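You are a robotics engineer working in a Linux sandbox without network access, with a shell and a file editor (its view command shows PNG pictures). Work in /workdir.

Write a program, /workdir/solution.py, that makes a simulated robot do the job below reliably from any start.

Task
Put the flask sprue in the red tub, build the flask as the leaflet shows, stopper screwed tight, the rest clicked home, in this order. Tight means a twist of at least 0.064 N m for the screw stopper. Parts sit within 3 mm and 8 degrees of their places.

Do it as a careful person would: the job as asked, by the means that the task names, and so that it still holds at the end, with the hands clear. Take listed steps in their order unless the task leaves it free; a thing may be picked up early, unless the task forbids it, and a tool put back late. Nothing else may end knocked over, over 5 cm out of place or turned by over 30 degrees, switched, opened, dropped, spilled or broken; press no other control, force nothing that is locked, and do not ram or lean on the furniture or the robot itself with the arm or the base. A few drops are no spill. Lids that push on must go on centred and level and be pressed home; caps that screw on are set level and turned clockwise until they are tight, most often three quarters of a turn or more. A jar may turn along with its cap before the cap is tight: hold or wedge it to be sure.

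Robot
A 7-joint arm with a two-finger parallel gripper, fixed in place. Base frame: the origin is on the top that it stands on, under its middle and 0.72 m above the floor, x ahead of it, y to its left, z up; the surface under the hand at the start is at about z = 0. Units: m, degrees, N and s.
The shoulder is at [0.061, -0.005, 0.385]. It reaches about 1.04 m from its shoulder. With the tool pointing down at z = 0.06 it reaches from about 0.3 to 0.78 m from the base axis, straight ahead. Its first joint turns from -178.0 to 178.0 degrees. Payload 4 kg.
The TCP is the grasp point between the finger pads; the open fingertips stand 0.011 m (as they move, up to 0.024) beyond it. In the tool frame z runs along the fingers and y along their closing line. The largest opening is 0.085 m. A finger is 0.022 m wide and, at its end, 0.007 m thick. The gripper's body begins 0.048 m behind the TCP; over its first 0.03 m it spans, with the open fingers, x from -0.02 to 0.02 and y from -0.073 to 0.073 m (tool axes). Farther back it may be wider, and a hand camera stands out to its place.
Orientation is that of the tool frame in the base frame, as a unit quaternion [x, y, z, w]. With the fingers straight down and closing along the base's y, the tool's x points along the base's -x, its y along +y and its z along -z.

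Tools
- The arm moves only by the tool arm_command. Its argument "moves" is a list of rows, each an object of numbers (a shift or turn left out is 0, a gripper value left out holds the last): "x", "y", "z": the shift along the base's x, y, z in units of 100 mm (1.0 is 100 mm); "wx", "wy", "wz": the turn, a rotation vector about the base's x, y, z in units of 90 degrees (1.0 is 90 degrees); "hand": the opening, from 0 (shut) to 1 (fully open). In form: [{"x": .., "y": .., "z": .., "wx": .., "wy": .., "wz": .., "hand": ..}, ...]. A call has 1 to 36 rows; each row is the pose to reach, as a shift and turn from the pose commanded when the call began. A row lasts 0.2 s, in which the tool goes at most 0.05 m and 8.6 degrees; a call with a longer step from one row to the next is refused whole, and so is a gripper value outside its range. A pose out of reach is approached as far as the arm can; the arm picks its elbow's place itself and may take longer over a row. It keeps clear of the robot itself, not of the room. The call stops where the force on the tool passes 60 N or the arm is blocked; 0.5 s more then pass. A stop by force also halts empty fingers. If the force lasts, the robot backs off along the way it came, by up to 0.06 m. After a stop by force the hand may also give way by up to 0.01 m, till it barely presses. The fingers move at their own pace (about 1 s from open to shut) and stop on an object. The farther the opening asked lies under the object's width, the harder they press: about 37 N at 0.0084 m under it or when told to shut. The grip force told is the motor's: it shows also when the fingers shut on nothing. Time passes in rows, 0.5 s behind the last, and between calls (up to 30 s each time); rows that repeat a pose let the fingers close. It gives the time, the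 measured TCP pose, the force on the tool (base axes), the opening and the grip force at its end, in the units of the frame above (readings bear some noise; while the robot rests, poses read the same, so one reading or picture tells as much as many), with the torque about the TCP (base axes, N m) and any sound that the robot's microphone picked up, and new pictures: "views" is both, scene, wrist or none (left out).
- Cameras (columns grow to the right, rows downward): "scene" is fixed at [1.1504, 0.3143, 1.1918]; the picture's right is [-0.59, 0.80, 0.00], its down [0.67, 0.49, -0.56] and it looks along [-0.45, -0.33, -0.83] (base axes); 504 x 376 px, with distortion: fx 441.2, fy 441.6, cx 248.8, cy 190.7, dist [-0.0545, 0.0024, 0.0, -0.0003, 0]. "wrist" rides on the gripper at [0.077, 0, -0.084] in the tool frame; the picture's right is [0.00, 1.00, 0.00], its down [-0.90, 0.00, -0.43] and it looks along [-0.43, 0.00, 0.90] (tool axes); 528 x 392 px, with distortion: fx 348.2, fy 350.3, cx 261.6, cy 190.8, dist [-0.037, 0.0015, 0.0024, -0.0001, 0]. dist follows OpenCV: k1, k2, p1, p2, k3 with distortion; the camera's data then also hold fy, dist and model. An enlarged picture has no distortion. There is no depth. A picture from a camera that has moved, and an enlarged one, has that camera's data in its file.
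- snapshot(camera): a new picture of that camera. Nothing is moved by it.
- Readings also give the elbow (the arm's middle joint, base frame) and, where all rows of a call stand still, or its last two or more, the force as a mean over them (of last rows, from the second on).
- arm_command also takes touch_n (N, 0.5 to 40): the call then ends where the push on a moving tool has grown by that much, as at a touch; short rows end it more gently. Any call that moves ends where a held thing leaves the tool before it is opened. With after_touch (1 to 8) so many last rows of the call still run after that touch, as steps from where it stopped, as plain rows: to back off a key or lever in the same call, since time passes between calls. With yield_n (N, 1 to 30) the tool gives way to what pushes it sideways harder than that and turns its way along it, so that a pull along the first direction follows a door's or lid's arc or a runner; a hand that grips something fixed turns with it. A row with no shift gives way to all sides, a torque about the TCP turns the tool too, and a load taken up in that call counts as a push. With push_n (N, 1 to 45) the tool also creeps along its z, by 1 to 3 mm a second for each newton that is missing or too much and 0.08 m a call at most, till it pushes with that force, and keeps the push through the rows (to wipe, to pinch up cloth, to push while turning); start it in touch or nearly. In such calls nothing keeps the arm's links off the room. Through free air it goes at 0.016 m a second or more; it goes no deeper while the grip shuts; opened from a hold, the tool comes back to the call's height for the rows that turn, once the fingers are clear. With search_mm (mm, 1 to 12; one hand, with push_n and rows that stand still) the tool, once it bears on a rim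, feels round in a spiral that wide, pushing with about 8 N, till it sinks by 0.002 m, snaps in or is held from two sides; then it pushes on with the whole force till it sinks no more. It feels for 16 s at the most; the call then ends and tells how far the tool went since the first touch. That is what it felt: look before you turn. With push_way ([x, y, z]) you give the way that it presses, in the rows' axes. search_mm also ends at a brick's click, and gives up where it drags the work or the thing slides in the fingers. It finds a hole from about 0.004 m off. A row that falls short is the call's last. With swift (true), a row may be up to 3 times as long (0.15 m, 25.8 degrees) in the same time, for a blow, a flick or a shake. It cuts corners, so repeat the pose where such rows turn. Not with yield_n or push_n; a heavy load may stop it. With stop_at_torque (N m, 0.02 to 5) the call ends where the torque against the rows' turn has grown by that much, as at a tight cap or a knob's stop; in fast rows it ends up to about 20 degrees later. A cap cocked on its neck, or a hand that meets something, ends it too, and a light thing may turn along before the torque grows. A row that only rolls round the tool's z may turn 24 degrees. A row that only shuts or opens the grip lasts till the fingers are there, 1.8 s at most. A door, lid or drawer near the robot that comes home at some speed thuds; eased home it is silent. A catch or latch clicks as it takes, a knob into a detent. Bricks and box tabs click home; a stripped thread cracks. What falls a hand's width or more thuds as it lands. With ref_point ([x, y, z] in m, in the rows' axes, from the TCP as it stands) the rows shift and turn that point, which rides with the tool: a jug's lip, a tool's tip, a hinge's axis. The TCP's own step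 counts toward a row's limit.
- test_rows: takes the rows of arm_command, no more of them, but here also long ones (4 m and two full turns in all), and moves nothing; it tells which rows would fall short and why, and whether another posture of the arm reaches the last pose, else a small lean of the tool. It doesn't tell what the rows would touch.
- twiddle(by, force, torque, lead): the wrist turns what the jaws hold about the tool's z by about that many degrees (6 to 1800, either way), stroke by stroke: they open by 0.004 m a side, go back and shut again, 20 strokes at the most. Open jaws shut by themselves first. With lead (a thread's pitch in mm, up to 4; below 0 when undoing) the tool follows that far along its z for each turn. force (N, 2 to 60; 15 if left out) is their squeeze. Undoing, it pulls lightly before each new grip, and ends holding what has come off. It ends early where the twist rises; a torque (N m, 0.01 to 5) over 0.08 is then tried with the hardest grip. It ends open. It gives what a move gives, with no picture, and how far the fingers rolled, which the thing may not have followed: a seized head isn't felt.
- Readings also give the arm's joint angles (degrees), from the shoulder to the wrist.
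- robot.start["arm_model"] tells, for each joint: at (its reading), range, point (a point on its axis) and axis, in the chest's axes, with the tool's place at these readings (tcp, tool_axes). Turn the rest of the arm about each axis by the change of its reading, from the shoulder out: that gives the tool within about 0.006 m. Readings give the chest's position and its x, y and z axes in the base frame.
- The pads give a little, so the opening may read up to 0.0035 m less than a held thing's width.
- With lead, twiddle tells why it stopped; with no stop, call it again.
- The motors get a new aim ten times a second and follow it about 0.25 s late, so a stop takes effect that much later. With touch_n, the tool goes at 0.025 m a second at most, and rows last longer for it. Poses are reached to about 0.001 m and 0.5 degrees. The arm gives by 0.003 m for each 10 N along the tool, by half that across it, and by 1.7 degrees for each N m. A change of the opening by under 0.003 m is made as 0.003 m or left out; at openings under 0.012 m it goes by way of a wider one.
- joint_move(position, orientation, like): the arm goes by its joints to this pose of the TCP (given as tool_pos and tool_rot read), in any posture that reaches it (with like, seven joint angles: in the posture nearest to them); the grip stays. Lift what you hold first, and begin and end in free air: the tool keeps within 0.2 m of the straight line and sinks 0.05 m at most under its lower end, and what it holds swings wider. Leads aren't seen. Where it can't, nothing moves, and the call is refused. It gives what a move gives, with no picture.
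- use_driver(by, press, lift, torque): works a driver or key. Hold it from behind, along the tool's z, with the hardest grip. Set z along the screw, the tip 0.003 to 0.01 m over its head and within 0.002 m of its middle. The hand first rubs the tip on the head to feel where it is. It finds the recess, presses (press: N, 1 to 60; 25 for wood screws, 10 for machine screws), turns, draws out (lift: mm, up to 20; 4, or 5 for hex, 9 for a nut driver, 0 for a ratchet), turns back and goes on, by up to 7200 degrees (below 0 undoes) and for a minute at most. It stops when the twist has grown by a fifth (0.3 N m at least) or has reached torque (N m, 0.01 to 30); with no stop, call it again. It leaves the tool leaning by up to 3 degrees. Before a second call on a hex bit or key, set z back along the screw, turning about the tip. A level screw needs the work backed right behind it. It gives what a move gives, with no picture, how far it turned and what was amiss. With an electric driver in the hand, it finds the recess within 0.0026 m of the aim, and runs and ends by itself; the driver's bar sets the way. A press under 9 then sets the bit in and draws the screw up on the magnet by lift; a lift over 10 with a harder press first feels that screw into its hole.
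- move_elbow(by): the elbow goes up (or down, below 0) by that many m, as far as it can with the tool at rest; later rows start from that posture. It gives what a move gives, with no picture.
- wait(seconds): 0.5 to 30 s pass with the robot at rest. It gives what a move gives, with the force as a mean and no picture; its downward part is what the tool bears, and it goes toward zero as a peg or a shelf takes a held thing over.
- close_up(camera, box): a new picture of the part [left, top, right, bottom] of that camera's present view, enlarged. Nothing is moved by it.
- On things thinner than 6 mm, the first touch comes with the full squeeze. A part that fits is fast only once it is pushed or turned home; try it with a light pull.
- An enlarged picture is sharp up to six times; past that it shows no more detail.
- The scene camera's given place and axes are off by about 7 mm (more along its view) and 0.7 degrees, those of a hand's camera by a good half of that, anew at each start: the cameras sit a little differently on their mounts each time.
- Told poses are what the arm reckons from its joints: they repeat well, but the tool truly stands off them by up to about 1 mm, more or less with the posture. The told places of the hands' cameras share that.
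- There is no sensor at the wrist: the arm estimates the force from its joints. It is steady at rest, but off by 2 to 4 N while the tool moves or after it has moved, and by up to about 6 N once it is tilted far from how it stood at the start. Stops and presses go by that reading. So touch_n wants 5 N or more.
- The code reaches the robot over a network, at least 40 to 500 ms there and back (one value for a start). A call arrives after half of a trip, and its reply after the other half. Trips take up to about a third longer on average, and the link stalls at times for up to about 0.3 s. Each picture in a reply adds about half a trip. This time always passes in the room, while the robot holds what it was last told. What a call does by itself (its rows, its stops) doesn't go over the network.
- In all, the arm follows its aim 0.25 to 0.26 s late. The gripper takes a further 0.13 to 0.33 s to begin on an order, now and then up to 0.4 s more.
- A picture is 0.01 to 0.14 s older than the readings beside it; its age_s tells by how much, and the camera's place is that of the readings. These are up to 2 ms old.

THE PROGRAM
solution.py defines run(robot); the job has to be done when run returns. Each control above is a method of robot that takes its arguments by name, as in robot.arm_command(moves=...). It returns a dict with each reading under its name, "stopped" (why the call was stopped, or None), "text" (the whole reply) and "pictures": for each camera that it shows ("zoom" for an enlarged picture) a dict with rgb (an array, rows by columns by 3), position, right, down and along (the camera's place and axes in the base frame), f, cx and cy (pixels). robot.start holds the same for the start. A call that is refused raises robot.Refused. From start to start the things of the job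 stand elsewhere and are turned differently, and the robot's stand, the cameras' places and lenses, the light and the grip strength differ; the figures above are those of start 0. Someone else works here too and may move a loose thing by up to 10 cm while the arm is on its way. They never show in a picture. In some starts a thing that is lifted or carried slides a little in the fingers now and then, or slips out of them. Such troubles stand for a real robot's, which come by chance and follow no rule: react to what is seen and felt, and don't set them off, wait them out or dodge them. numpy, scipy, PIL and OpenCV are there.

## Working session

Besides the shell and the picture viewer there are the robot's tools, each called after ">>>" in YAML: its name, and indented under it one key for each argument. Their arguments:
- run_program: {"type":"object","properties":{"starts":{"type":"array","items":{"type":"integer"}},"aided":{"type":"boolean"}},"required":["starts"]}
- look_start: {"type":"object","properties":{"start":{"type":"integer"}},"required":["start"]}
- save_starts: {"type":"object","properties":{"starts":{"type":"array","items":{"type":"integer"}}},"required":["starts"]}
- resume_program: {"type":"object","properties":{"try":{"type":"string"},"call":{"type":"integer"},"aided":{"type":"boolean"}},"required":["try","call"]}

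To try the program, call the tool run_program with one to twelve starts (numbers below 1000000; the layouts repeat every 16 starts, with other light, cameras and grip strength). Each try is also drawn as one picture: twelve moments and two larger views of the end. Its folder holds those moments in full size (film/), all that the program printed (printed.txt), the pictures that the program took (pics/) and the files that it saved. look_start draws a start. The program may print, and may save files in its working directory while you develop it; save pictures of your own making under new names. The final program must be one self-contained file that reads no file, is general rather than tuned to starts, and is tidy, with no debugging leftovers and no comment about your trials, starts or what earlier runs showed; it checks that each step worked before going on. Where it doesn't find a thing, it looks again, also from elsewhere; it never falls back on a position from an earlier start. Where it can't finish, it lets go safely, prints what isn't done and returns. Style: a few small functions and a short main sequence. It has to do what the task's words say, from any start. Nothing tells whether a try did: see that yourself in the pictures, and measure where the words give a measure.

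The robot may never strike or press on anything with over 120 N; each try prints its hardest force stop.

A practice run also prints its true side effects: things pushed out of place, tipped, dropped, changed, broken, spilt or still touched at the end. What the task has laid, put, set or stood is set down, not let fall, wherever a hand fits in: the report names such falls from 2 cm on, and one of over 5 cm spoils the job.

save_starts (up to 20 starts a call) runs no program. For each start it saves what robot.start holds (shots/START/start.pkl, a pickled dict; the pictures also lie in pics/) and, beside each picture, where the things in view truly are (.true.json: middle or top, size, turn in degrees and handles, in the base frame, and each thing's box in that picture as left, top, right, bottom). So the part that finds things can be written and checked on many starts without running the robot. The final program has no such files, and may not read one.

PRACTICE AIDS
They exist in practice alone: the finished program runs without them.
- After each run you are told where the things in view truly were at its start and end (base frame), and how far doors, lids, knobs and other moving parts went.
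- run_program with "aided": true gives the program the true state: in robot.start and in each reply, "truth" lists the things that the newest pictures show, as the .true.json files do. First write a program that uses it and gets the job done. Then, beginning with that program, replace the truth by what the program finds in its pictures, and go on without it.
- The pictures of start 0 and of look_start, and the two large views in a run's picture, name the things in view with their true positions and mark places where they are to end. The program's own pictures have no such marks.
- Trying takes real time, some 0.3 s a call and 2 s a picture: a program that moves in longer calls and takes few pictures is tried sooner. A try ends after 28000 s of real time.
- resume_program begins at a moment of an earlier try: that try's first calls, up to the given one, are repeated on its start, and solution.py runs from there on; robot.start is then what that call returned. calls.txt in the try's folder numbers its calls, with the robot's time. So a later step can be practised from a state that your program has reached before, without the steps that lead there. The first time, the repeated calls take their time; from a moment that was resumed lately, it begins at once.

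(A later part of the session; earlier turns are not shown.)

View /workdir/tmp/scene0.png

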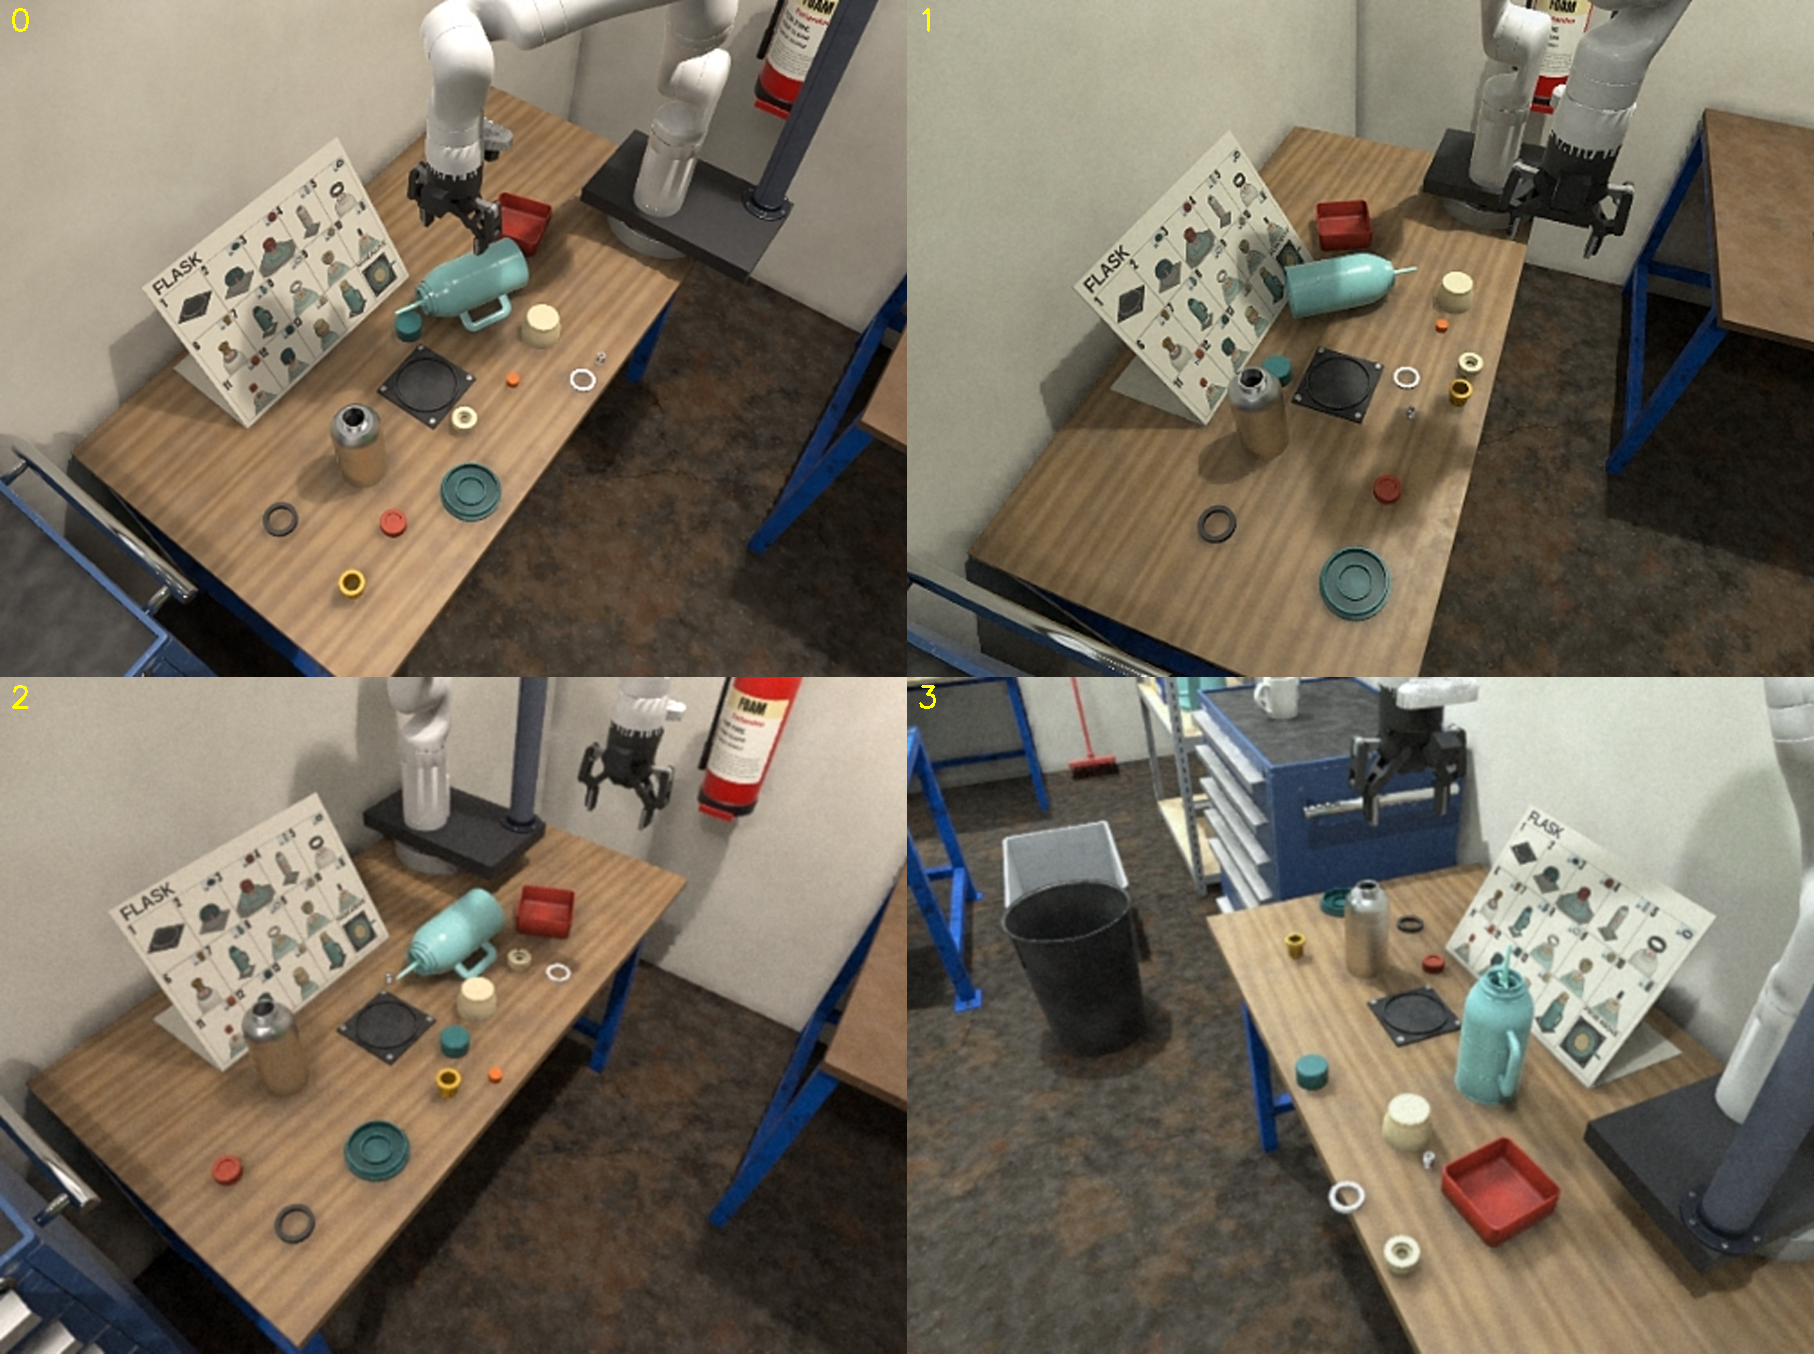

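View /workdir/tmp/scene1.png

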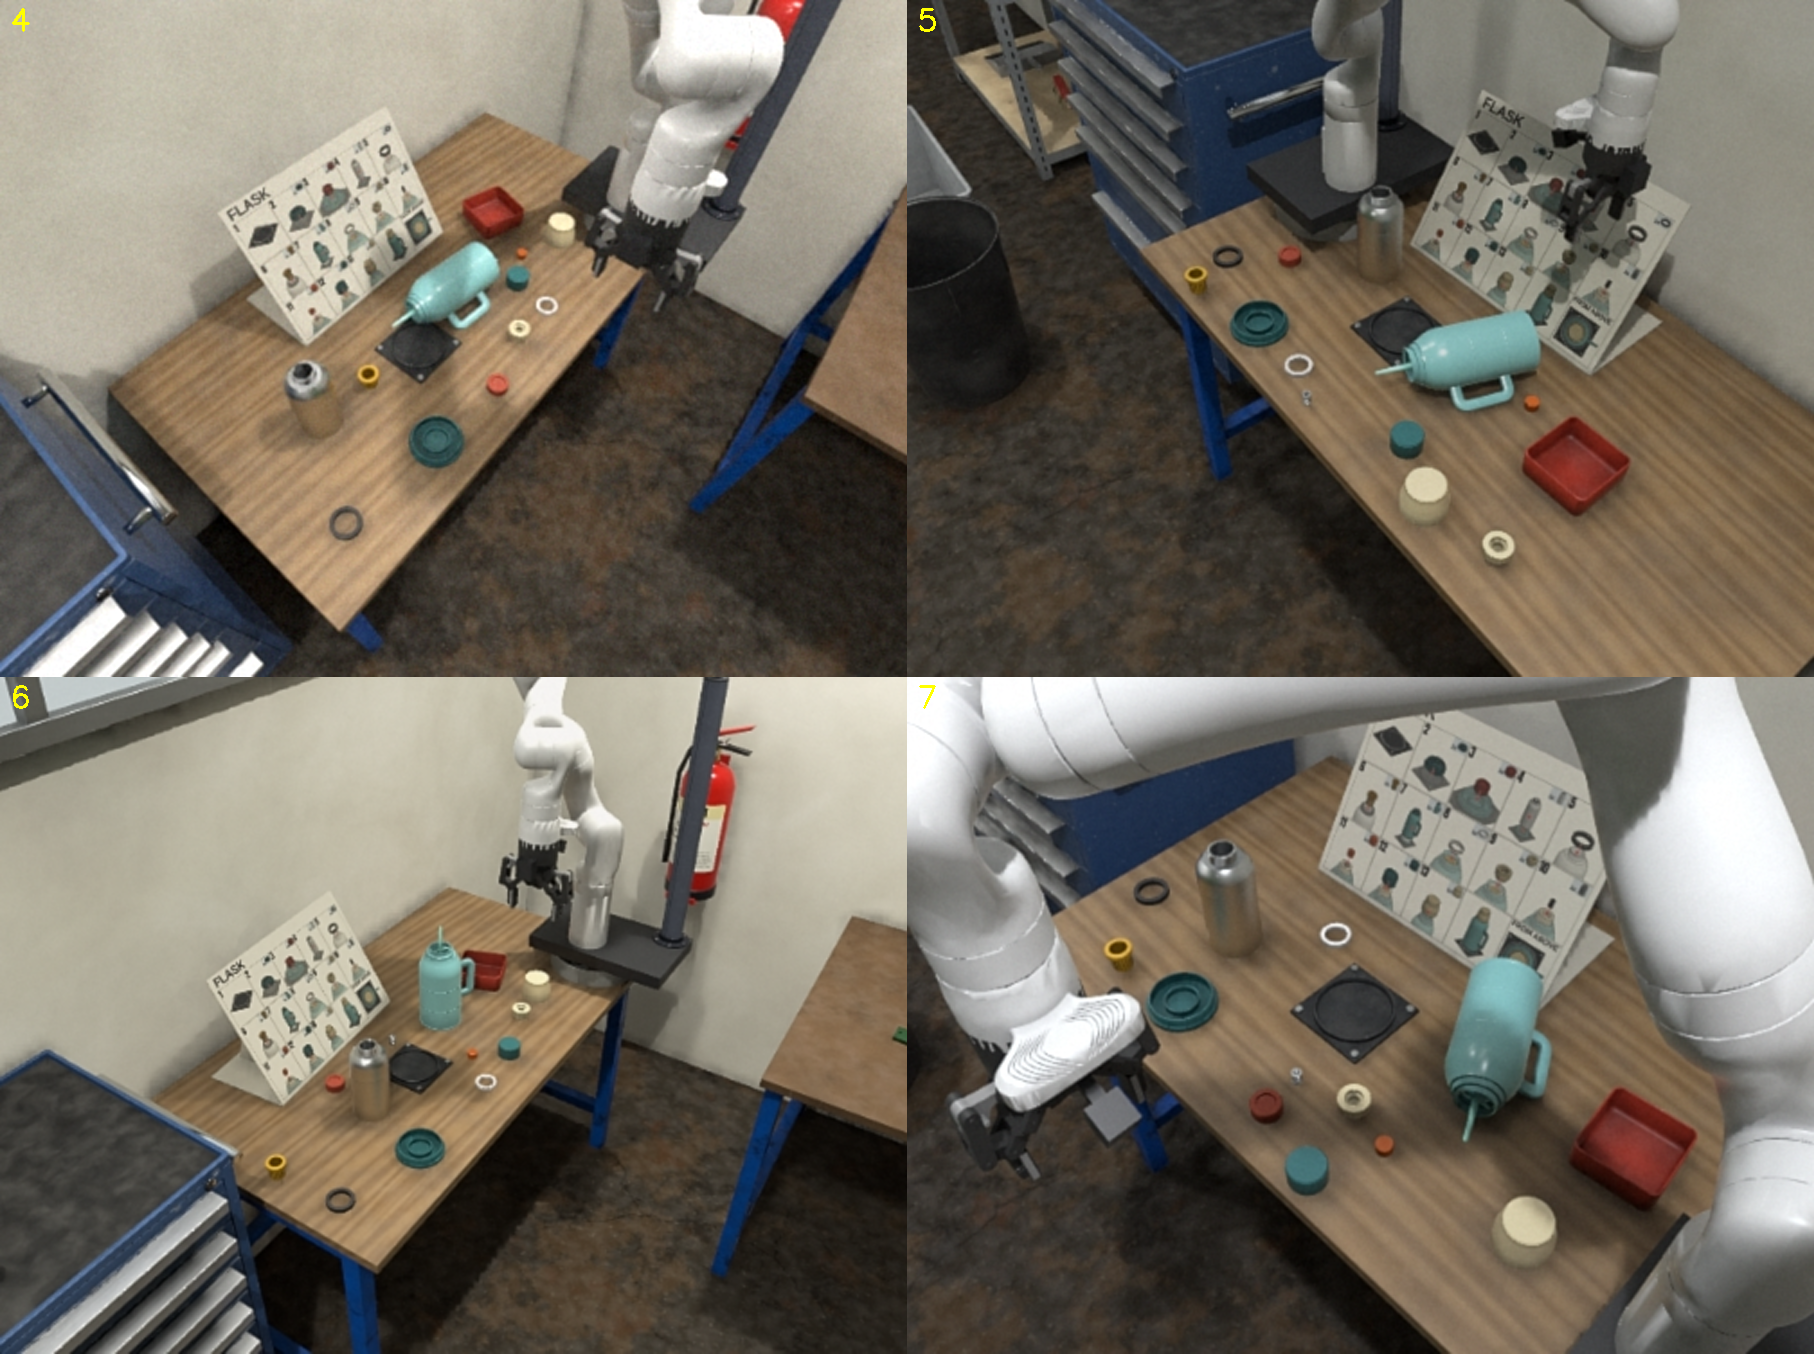

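View /workdir/tmp/scene2.png

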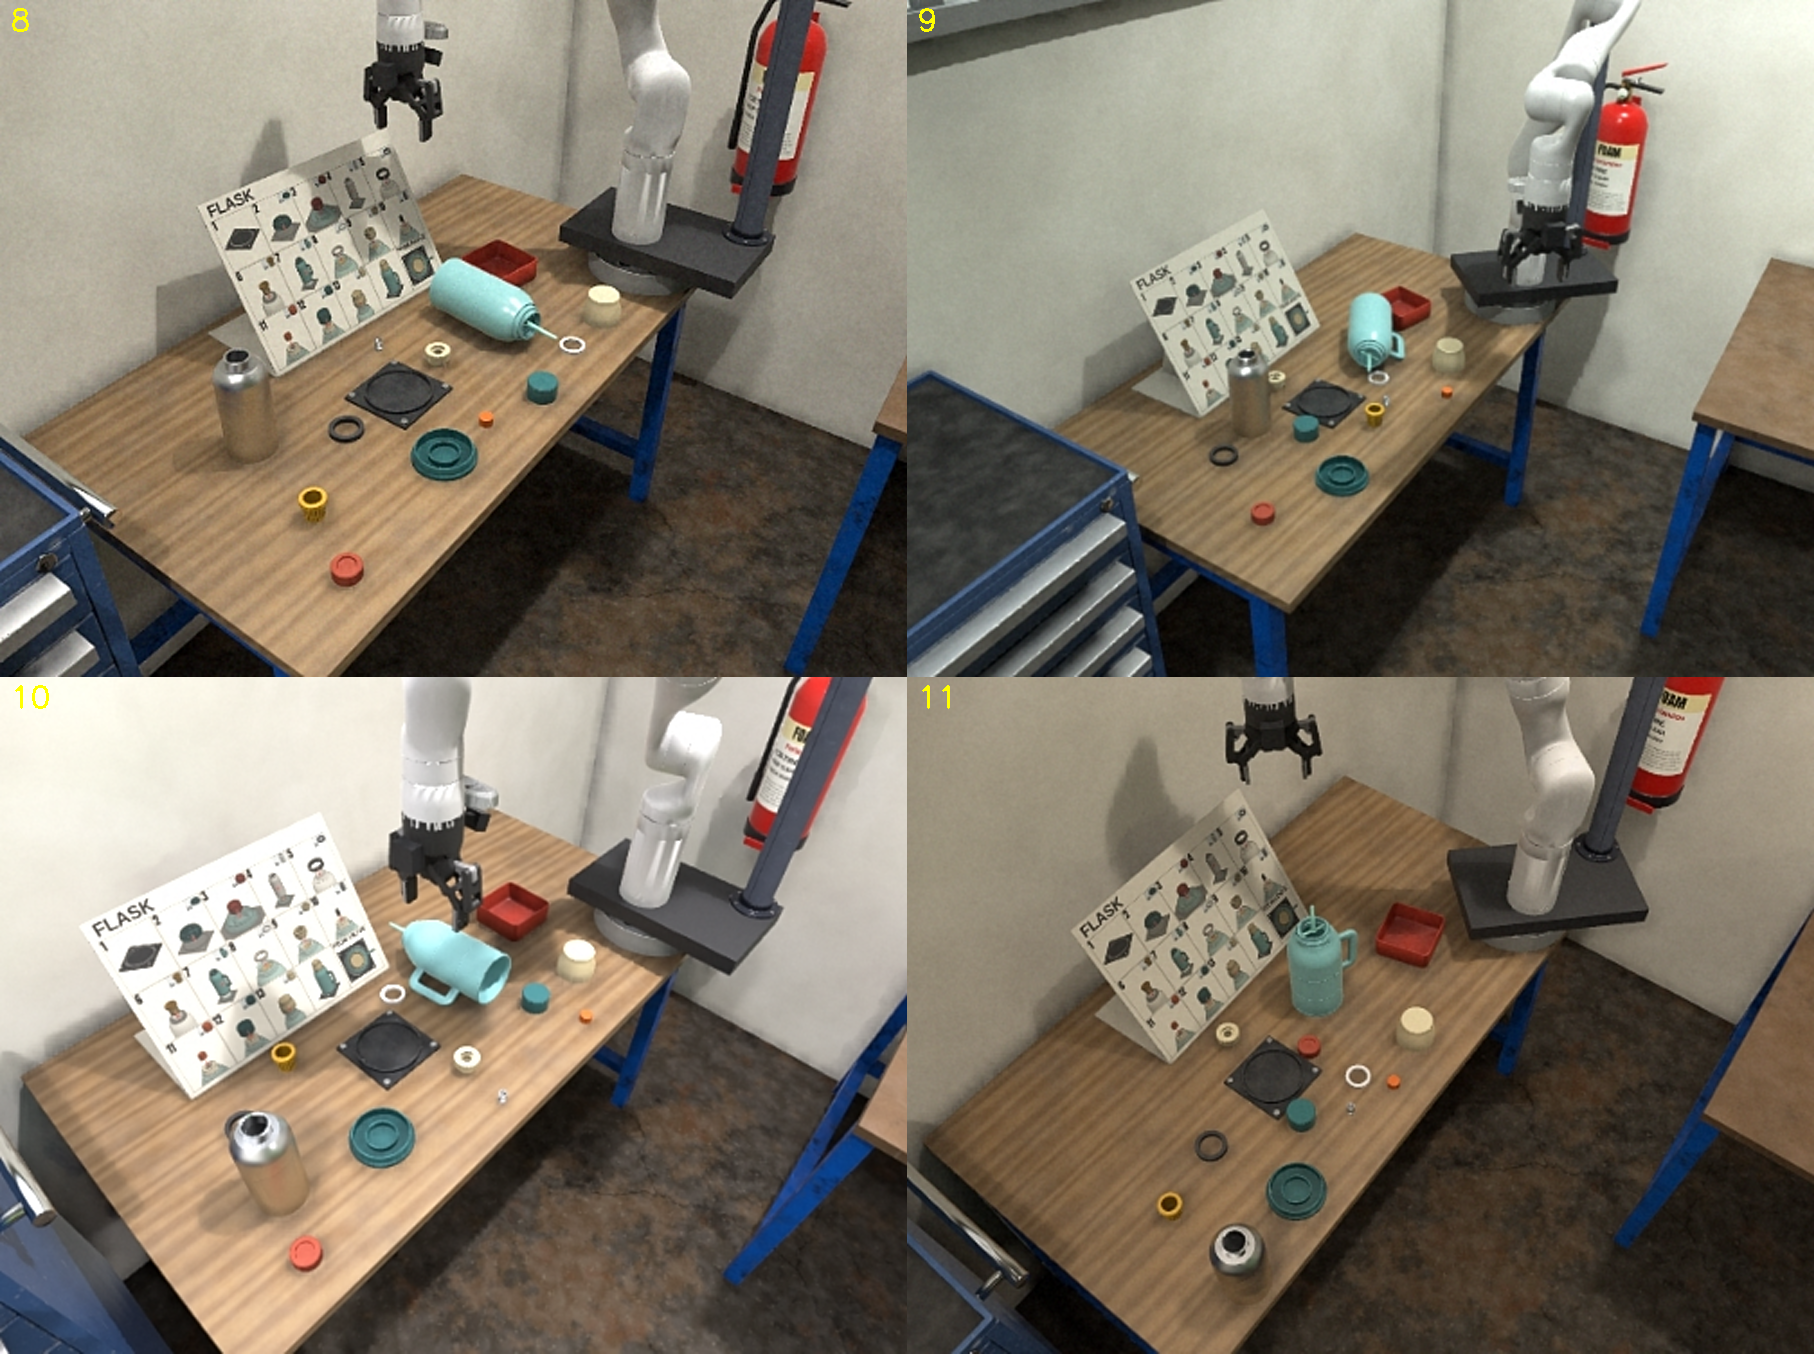

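View /workdir/tmp/scene3.png

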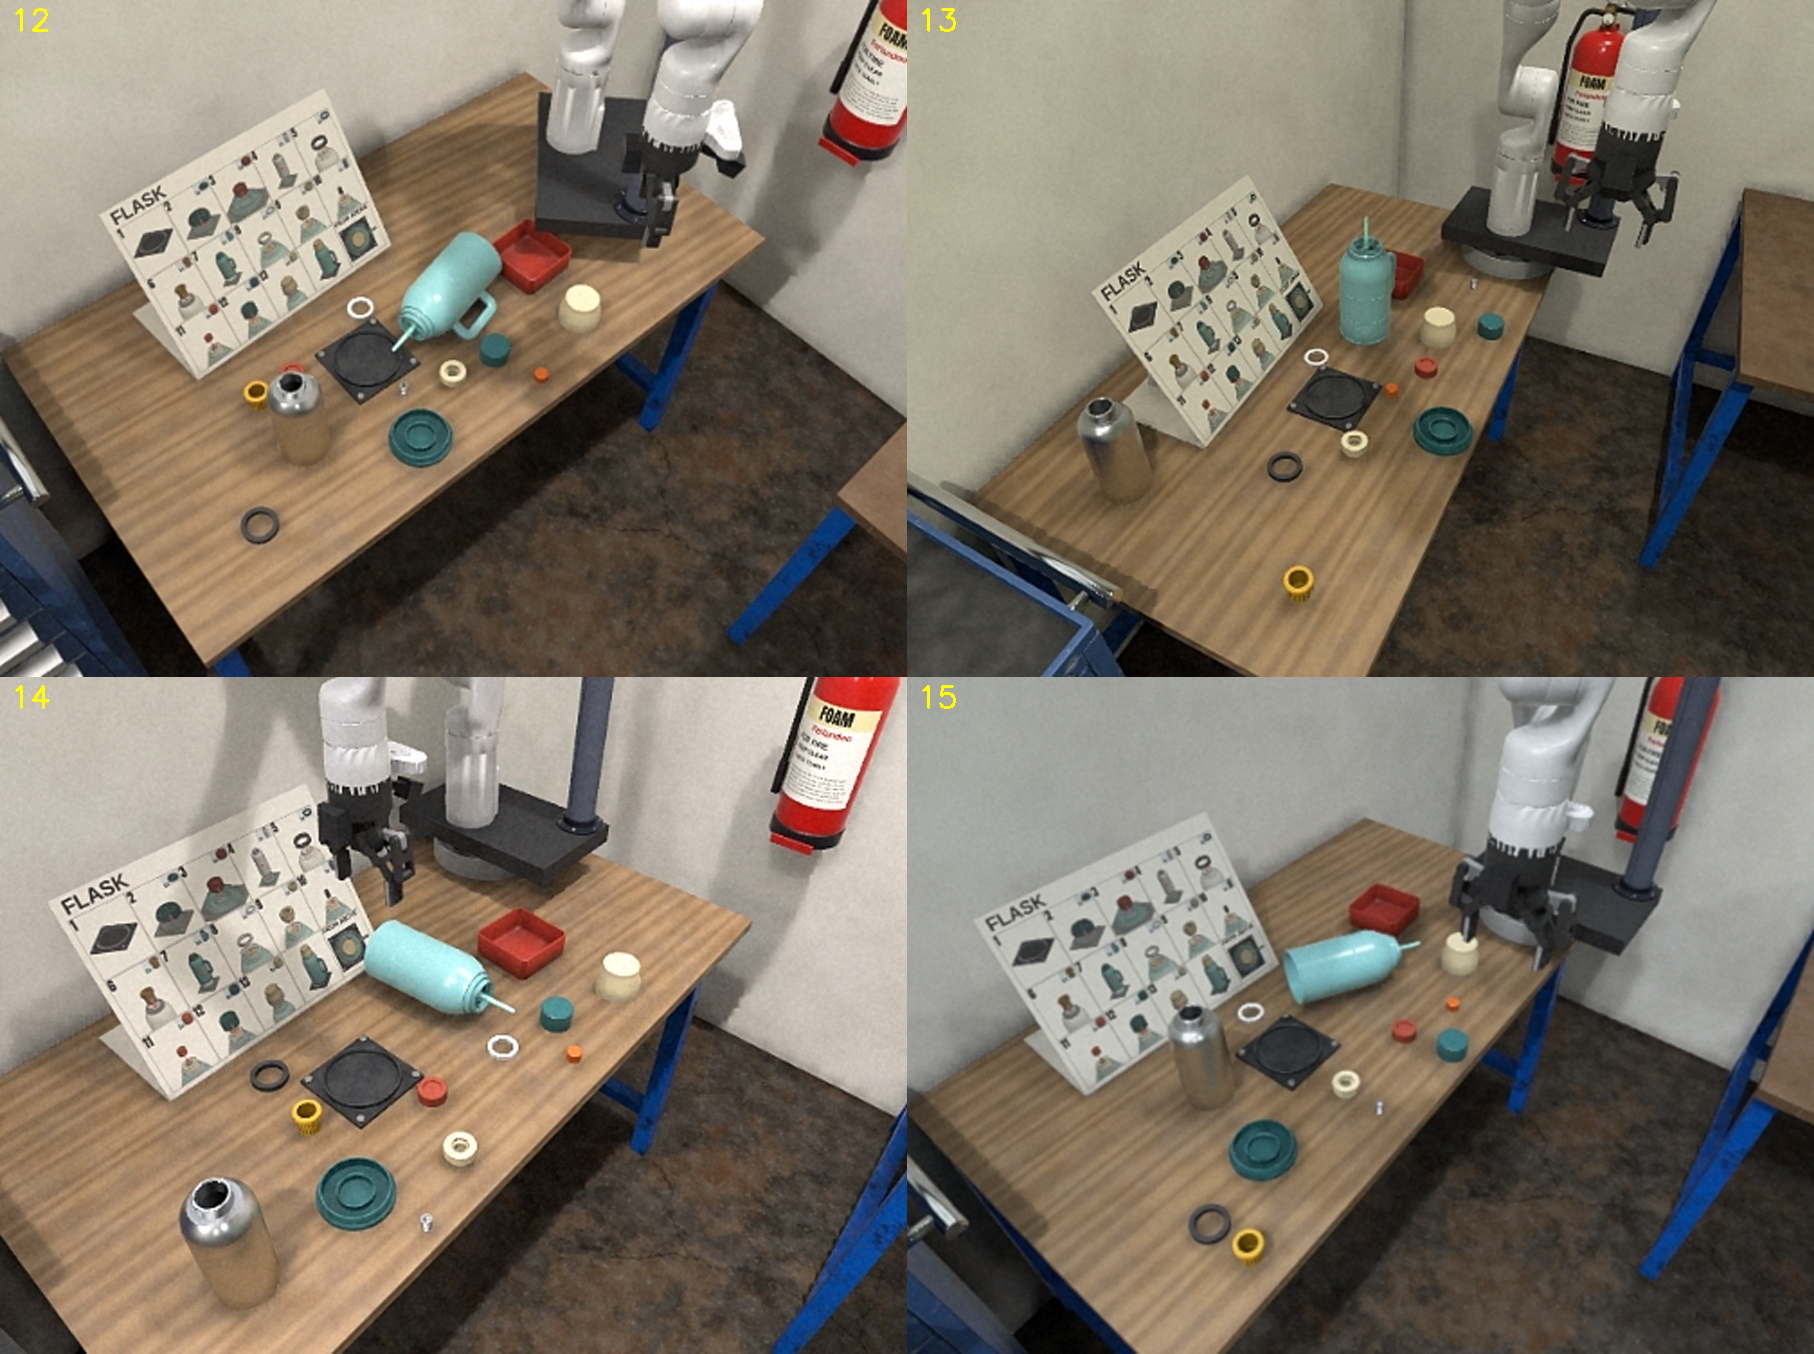

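```bash
cd /workdir && mkdir -p dev && cat > dev/base0.py <<'E'
import numpy as np, cv2, pickle, time
from scipy.spatial.transform import Rotation as Rot

def unit(v):
    v=np.asarray(v,float); return v/np.linalg.norm(v)
def frame(z,x):
    z=unit(z); x=np.asarray(x,float); x=unit(x-z*(x@z)); return np.column_stack([x,np.cross(z,x),z])
CAM_P=np.array([0.077,0,-0.084]); CAM_R=np.column_stack([[0,1,0],unit([-.902,0,-.4316]),unit([-.4316,0,.902])])
class Arm:
    def __init__(s,robot):
        s.r=robot; s.last=robot.start; s.sync(); s.n=0
    def sync(s):
        s.p=np.array(s.last['tool_pos']); s.R=Rot.from_quat(s.last['tool_rot']).as_matrix()
    def go(s,p=None,R=None,hand=None,step=0.04,turn=8,**kw):
        p=s.p if p is None else np.asarray(p,float); R=s.R if R is None else R
        rv=Rot.from_matrix(R@s.R.T).as_rotvec(degrees=True); d=p-s.p
        n=max(1,int(np.ceil(max(np.linalg.norm(d)/step,np.linalg.norm(rv)/turn))))
        rows=[]
        for i in range(1,n+1):
            a=d*i/n*10; w=rv*i/n/90
            row=dict(x=a[0],y=a[1],z=a[2],wx=w[0],wy=w[1],wz=w[2])
            if hand is not None: row['hand']=hand
            rows.append({k:float(v) for k,v in row.items()})
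        s.last=s.r.arm_command(moves=rows,**kw)
        s.p=p; s.R=R
        if s.last['stopped']: print('STOP',s.last['text']); s.sync()
        return s.last
    def jump(s,p,R,**kw):
        s.last=s.r.joint_move(position=[float(a) for a in p],orientation=[float(a) for a in Rot.from_matrix(R).as_quat()],**kw); s.sync(); return s.last
    def look(s,target,dirn,dist,down):
        z=unit(dirn); y=np.asarray(down,float); y=unit(y-z*(y@z)); C=np.column_stack([np.cross(y,z),y,z])
        R=C@CAM_R.T; p=np.asarray(target)-z*dist-R@CAM_P
        return p,R
def save(name,pic):
    cv2.imwrite(name+'.png',pic['rgb'][:,:,::-1]); pickle.dump(pic,open(name+'.pkl','wb'))
E
cat dev/base0.py - > solution.py <<'E'
def run(robot):
    a=Arm(robot)
    print(robot.start.keys()); print(robot.start.get('truth'))
    a.go([0.55,-0.05,0.36])
    p,R=a.look([0.634,-0.37,0.135],[0,-1,-0.6],0.40,[0,0,-1])
    print(p,R)
    try:
        r=a.jump(p,R); print(r['text'])
    except robot.Refused as e: print(e)
    r=robot.snapshot(camera='wrist'); print(r['text']); save('leaf',r['pictures']['wrist'])
    for j in range(3):
        for i in range(3):
            r=robot.close_up(camera='wrist',box=[60+i*130,60+j*90,60+i*130+150,60+j*90+112])
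            save(f'leaf{j}{i}',r['pictures']['zoom'])
    print(r['text'], {k:(v if k!='rgb' else v.shape) for k,v in r['pictures']['zoom'].items()})
E
```

```text
(no output)
```

>>> run_program:
  starts: [0]
  aided: true

```text
start 0: the program ran to its end; ended at 13 s after 12 calls; force stops 0; side effects: none; picture: runs/002_start0/film.png
truly, at the start (base frame, m): flask sprue middle [0.507, -0.244, 0.048], turned 65.0 degrees; red tub top [0.209, -0.212, 0.004], turned -75.0 degrees; flask foot middle [0.717, 0.038, 0.01], turned -177.0 degrees; liner cushion middle [0.833, -0.027, 0.01], turned -122.0 degrees; steel liner middle [0.784, -0.129, 0.085], turned -139.0 degrees; rubber collar middle [0.932, -0.174, 0.005], turned -71.0 degrees; tea strainer middle [0.947, -0.012, 0.019], turned 34.0 degrees; stopper spring middle [0.376, 0.076, 0.01], turned 92.0 degrees; inner cup middle [0.527, -0.236, 0.015], turned 42.0 degrees; small flask shell middle [0.406, -0.18, 0.04], turned 65.0 degrees; neck gasket middle [0.431, 0.073, 0.004], turned -121.0 degrees; screw stopper middle [0.622, -0.043, 0.013], turned -175.0 degrees; pouring button middle [0.506, -0.023, 0.008], turned 57.0 degrees; flask cup middle [0.389, -0.042, 0.026], turned -74.0 degrees; leaflet middle [0.634, -0.417, 0.133], turned 178.0 degrees
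truly, at the end (base frame, m): flask sprue middle [0.507, -0.244, 0.048], turned 65.0 degrees; red tub top [0.209, -0.212, 0.004], turned -75.0 degrees; flask foot middle [0.717, 0.038, 0.01], turned -177.0 degrees; liner cushion middle [0.833, -0.027, 0.01], turned -122.0 degrees; steel liner middle [0.784, -0.129, 0.085], turned -139.0 degrees; rubber collar middle [0.932, -0.174, 0.005], turned -71.0 degrees; tea strainer middle [0.947, -0.012, 0.019], turned 34.0 degrees; stopper spring middle [0.376, 0.076, 0.01], turned 92.0 degrees; inner cup middle [0.527, -0.236, 0.015], turned 42.0 degrees; small flask shell middle [0.406, -0.18, 0.04], turned 65.0 degrees; neck gasket middle [0.431, 0.073, 0.004], turned -121.0 degrees; screw stopper middle [0.622, -0.043, 0.013], turned -175.0 degrees; flask cup middle [0.389, -0.042, 0.026], turned -74.0 degrees; leaflet middle [0.634, -0.417, 0.133], turned 178.0 degrees
01], 'size': [0.041, 0.041, 0.02], 'yaw': -122.0, 'tilt': 0, 'foot_top_z': [0.0, 0.02]}, {'name': 'steel liner', 'centre': [0.784, -0.129, 0.085], 'size': [0.078, 0.078, 0.169], 'yaw': -139.0, 'tilt': 0, 'foot_top_z': [0.0, 0.169]}, {'name': 'rubber collar', 'centre': [0.932, -0.174, 0.005], 'size': [0.054, 0.054, 0.01], 'yaw': -71.0, 'tilt': 0, 'foot_top_z': [0.0, 0.01]}, {'name': 'tea strainer', 'centre': [0.947, -0.012, 0.019], 'size': [0.038, 0.038, 0.037], 'yaw': 34.0, 'tilt': 0, 'foot_top_z': [0.0, 0.037]}, {'name': 'stopper spring', 'centre': [0.376, 0.076, 0.01], 'size': [0.013, 0.013, 0.02], 'yaw': 92.0, 'tilt': 0, 'foot_top_z': [0.0, 0.02]}, {'name': 'inner cup', 'centre': [0.527, -0.236, 0.015], 'size': [0.05, 0.05, 0.03], 'yaw': 42.0, 'tilt': 0, 'foot_top_z': [0.0, 0.03]}, {'name': 'small flask shell', 'centre': [0.406, -0.18, 0.04], 'size':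 [0.132, 0.097, 0.195], 'yaw': 65.0, 'tilt': 90, 'foot_top_z': [-0.035, 0.114]}, {'name': 'neck gasket', 'centre': [0.431, 0.073, 0.004], 'size': [0.044, 0.044, 0.008], 'yaw': -121.0, 'tilt': 0, 'foot_top_z': [0.0, 0.008]}, {'name': 'screw stopper', 'centre': [0.622, -0.043, 0.013], 'size': [0.042, 0.042, 0.025], 'yaw': -175.0, 'tilt': 0, 'foot_top_z': [0.0, 0.025]}, {'name': 'pouring button', 'centre': [0.506, -0.023, 0.008], 'size': [0.022, 0.022, 0.016], 'yaw': 57.0, 'tilt': 0, 'foot_top_z': [0.0, 0.016]}, {'name': 'flask cup', 'centre': [0.389, -0.042, 0.026], 'size': [0.069, 0.069, 0.052], 'yaw': -74.0, 'tilt': 0, 'foot_top_z': [0.0, 0.052]}, {'name': 'leaflet', 'centre': [0.634, -0.417, 0.133], 'size': [0.42, 0.193, 0.265], 'yaw': 178.0, 'tilt': 0, 'foot_top_z': [0.0, 0.265]}]
[ 0.634      -0.10339402  0.25624426] [[ 0.         -1.          0.        ]
 [-0.09398674  0.         -0.99557345]
 [ 0.99557345  0.         -0.09398674]]
t: 5.2
tool_pos: [0.6341, -0.1032, 0.2561]
tool_rot: [0.523, -0.522, 0.476, 0.476]
wrist_force: [3.0, 1.8, 0.5]
torque: [0.19, 0.06, -0.23]
grip_width: 0.0851
finger_force: 0.1
joint angles: [42.6, 81.2, 53.4, 67.9, 27.8, 73.5, -118.9]
elbow: [0.372, 0.276, 0.4441]
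chest position: [0.0001, 0.0, 0.3848]
chest axes: [[1.0, 0.0, 0.0], [0.0, 1.0, 0.0], [0.0, 0.0, 1.0]]
taken
3.43 times; it has an f, cx and cy of its own {'position': array([ 0.6335, -0.0263,  0.3408]), 'right': array([-1.0e+00, -3.2e-03, -8.0e-04]), 'down': array([-0.0009,  0.513 , -0.8584]), 'along': array([ 0.0031, -0.8584, -0.513 ]), 'f': 1193.7, 'cx': -200.5, 'cy': -166.6, 'age_s': 0.043, 'rgb': (393, 528, 3)}
```

```bash
cd /workdir && ls -R runs/002_start0 | head -70; cat runs/002_start0/calls.txt; head -c 1000 runs/002_start0/printed.txt; python3 -c "
import cv2,numpy as np
d='runs/002_start0/'
import glob
print(glob.glob(d+'**/leaf*.png',recursive=True))
"
```

```text
runs/002_start0:
calls.txt
film
film.png
leaf.pkl
leaf.png
leaf00.pkl
leaf00.png
leaf01.pkl
leaf01.png
leaf02.pkl
leaf02.png
leaf10.pkl
leaf10.png
leaf11.pkl
leaf11.png
leaf12.pkl
leaf12.png
leaf20.pkl
leaf20.png
leaf21.pkl
leaf21.png
leaf22.pkl
leaf22.png
pics
printed.txt
solution.py

runs/002_start0/film:
00_0s.png
01_0s.png
02_5s.png
03_5s.png
04_5s.png
05_5s.png
06_10s.png
07_10s.png
08_10s.png
09_10s.png
10_13s.png
11_13s.png

runs/002_start0/pics:
000_scene.json
000_scene.png
000_wrist.json
000_wrist.png
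004_wrist.json
004_wrist.png
005_zoom.json
005_zoom.png
006_zoom.json
006_zoom.png
007_zoom.json
007_zoom.png
008_zoom.json
008_zoom.png
009_zoom.json
009_zoom.png
010_zoom.json
010_zoom.png
012_zoom.json
012_zoom.png
013_zoom.json
013_zoom.png
014_zoom.json
014_zoom.png
1 1.4 s arm_command
2 5.2 s joint_move
3 5.8 s snapshot
4 6.5 s close_up
5 7.3 s close_up
6 8.0 s close_up
7 8.8 s close_up
8 9.6 s close_up
9 10.4 s close_up
10 11.2 s close_up
11 11.9 s close_up
12 12.7 s close_up
dict_keys(['stopped', 'text', 't', 'tool_pos', 'tool_rot', 'wrist_force', 'torque', 'grip_width', 'finger_force', 'joint angles', 'elbow', 'chest position', 'chest axes', 'truth', 'pictures', 'arm_model'])
[{'name': 'flask sprue', 'centre': [0.507, -0.244, 0.048], 'size': [0.043, 0.008, 0.063], 'yaw': 65.0, 'tilt': 90, 'foot_top_z': [0.033, 0.062]}, {'name': 'red tub', 'top': [0.209, -0.212, 0.004], 'size': [0.102, 0.102], 'yaw': -75.0}, {'name': 'flask foot', 'centre': [0.717, 0.038, 0.01], 'size': [0.098, 0.098, 0.02], 'yaw': -177.0, 'tilt': 0, 'foot_top_z': [0.0, 0.02]}, {'name': 'liner cushion', 'centre': [0.833, -0.027, 0.01], 'size': [0.041, 0.041, 0.02], 'yaw': -122.0, 'tilt': 0, 'foot_top_z': [0.0, 0.02]}, {'name': 'steel liner', 'centre': [0.784, -0.129, 0.085], 'size': [0.078, 0.078, 0.169], 'yaw': -139.0, 'tilt': 0, 'foot_top_z': [0.0, 0.169]}, {'name': 'rubber collar', 'centre': [0.932, -0.174, 0.005], 'size': [0.054, 0.054, 0.01], 'yaw': -71.0, 'tilt': 0, 'foot_top_z': [0.['runs/002_start0/leaf00.png', 'runs/002_start0/leaf.png', 'runs/002_start0/leaf20.png', 'runs/002_start0/leaf11.png', 'runs/002_start0/leaf10.png', 'runs/002_start0/leaf12.png', 'runs/002_start0/leaf01.png', 'runs/002_start0/leaf21.png', 'runs/002_start0/leaf22.png', 'runs/002_start0/leaf02.png']
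```

```bash
cd /workdir && python3 -c "
import cv2,numpy as np,pickle
d='runs/002_start0/'
base=pickle.load(open(d+'leaf.pkl','rb'))
F=1193.7;W,H=1500,1150
out=np.zeros((H,W,3),np.uint8)
for j in range(3):
  for i in range(3):
    p=pickle.load(open(d+f'leaf{j}{i}.pkl','rb'))
    s=F/p['f']
    M=np.array([[s,0,730-s*p['cx']],[0,s,480-s*p['cy']]])
    im=cv2.warpAffine(p['rgb'][:,:,::-1],M,(W,H)); m=cv2.warpAffine(np.full(p['rgb'].shape[:2],255,np.uint8),M,(W,H))>254
    out[m]=im[m]
cv2.imwrite('tmp/leaf.png',out)
"
```

```text
(no output)
```

View /workdir/tmp/leaf.png

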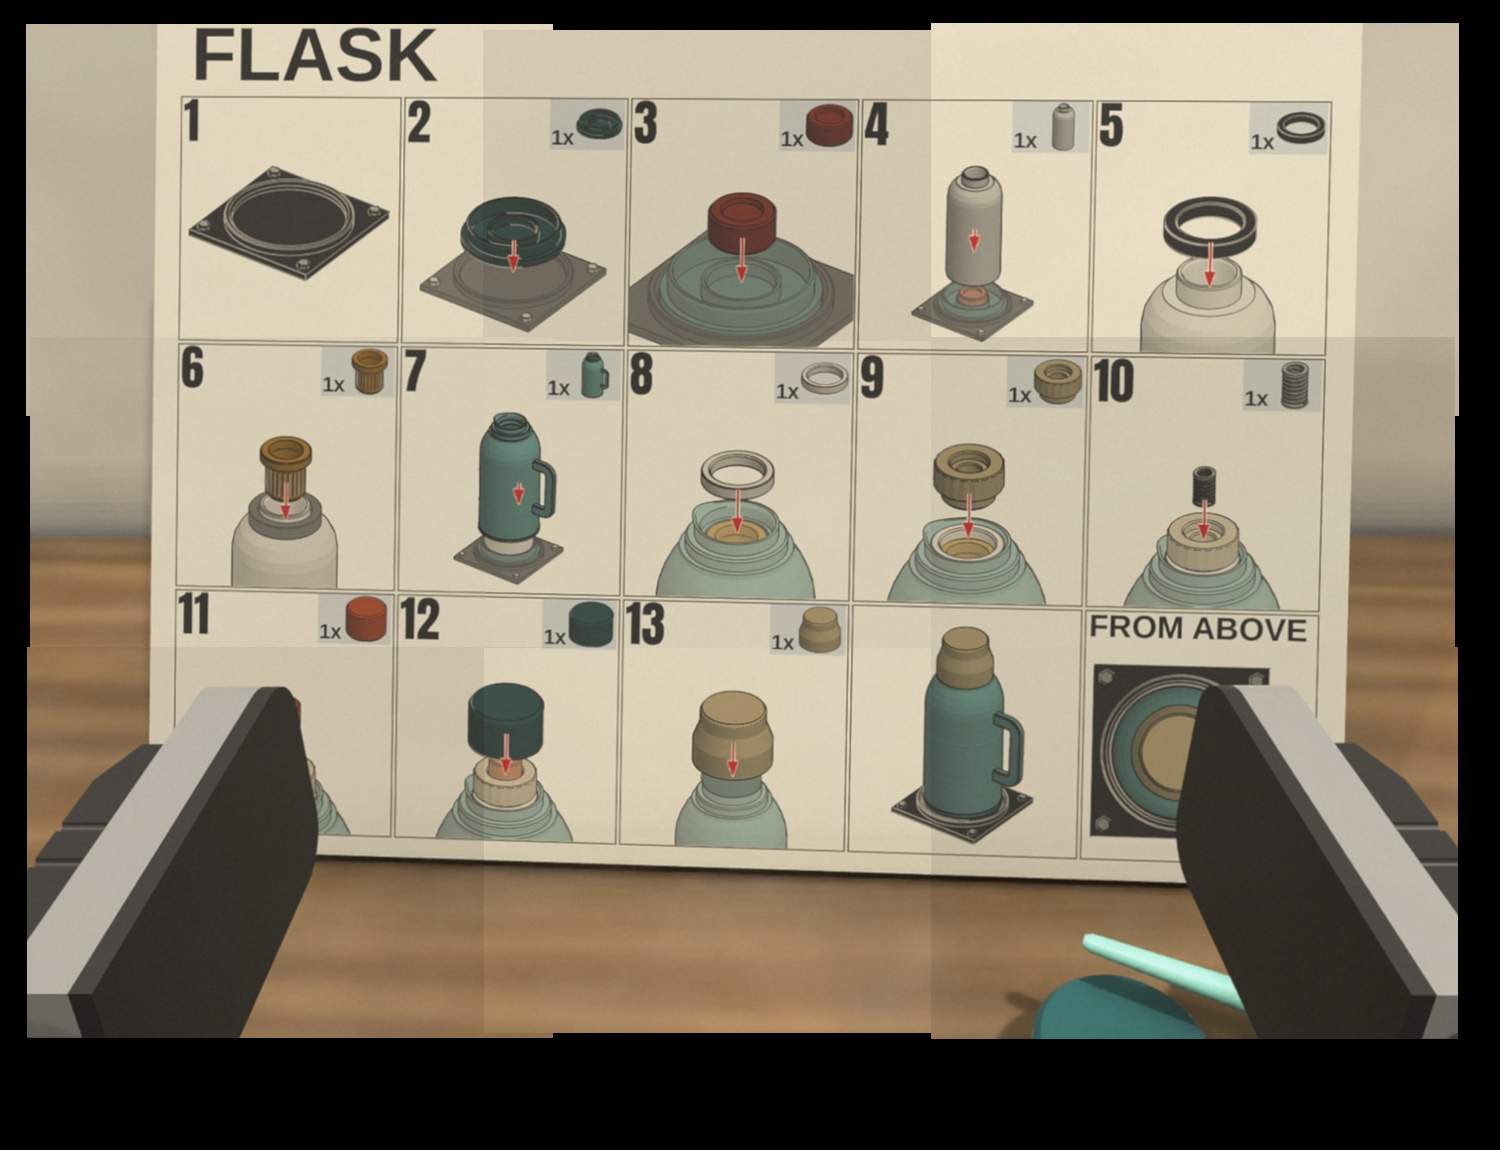

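```bash
cd /workdir && cat dev/base0.py - > solution.py <<'E'
def zoom(robot,a,name,pt,size):
    pos=a.p+a.R@CAM_P; C=a.R@CAM_R; q=C.T@(np.asarray(pt)-pos)
    u,v=262+349*q[0]/q[2],191+349*q[1]/q[2]; h=max(33,349*size/2/q[2])
    box=[int(u-h*4/3),int(v-h),int(u+h*4/3),int(v+h)]
    box=[max(0,box[0]),max(0,box[1]),min(528,box[2]),min(392,box[3])]
    r=robot.close_up(camera='wrist',box=box); save(name,r['pictures']['zoom'])
def run(robot):
    a=Arm(robot)
    T={t['name']:np.array(t.get('centre',t.get('top'))) for t in robot.start['truth']}
    S={t['name']:max(t['size']) for t in robot.start['truth']}
    if 'leaflet' in T and abs(T['leaflet'][0]-0.634)<0.002:
        a.go([0.55,-0.05,0.36])
        p,R=a.look([0.56,-0.36,0.07],[0,-1,-0.6],0.36,[0,0,-1]); a.jump(p,R)
        for n,x in (('above',0.47),('final',0.555)): zoom(robot,a,n,[x,-0.35,0.05],0.11)
        a.go(a.p+[0.16,0,0.02]); zoom(robot,a,'s11',[0.795,-0.355,0.05],0.11)
        a.jump([0.5,-0.1,0.36],frame([0,0,-1],[-1,0,0]))
        T['fixture']=np.array([0.595,-0.138,0]); S['fixture']=0.16
        for n in T:
            if n in('leaflet',): continue
            c=T[n]; u=unit([c[0],c[1],0])
            if n in ('flask sprue',): continue
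            d=unit(u*0.8+[0,0,-1]) if np.hypot(c[0],c[1])>0.6 else unit(u*0.3+[0,0,-1])
            p,R=a.look(c,d,0.5 if np.hypot(c[0],c[1])>0.6 else 0.40,u)
            try:
                a.jump(p,R); zoom(robot,a,n.replace(' ','_'),c,S[n]*1.4)
            except robot.Refused as e: print(n,e)
    else:
        c=T['flask sprue']
        for i,ang in enumerate((0,60,120)):
            u=np.array([np.cos(np.radians(ang)),np.sin(np.radians(ang)),0])
            p,R=a.look(c,unit(u*0.45+[0,0,-1]),0.25,u)
            try:
                a.jump(p,R); zoom(robot,a,f'sprue{i}',c-[0,0,0.01],0.1)
            except robot.Refused as e: print(e)
        for i,(cam,pt) in enumerate((('scene',T['small flask shell']),)):
            a.jump([0.5,0.4,0.45],frame([0,0,-1],[-1,0,0]))
            r=robot.close_up(camera='scene',box=[240,140,420,275]); save('shell_scene',r['pictures']['zoom'])
E
```

```text
(no output)
```

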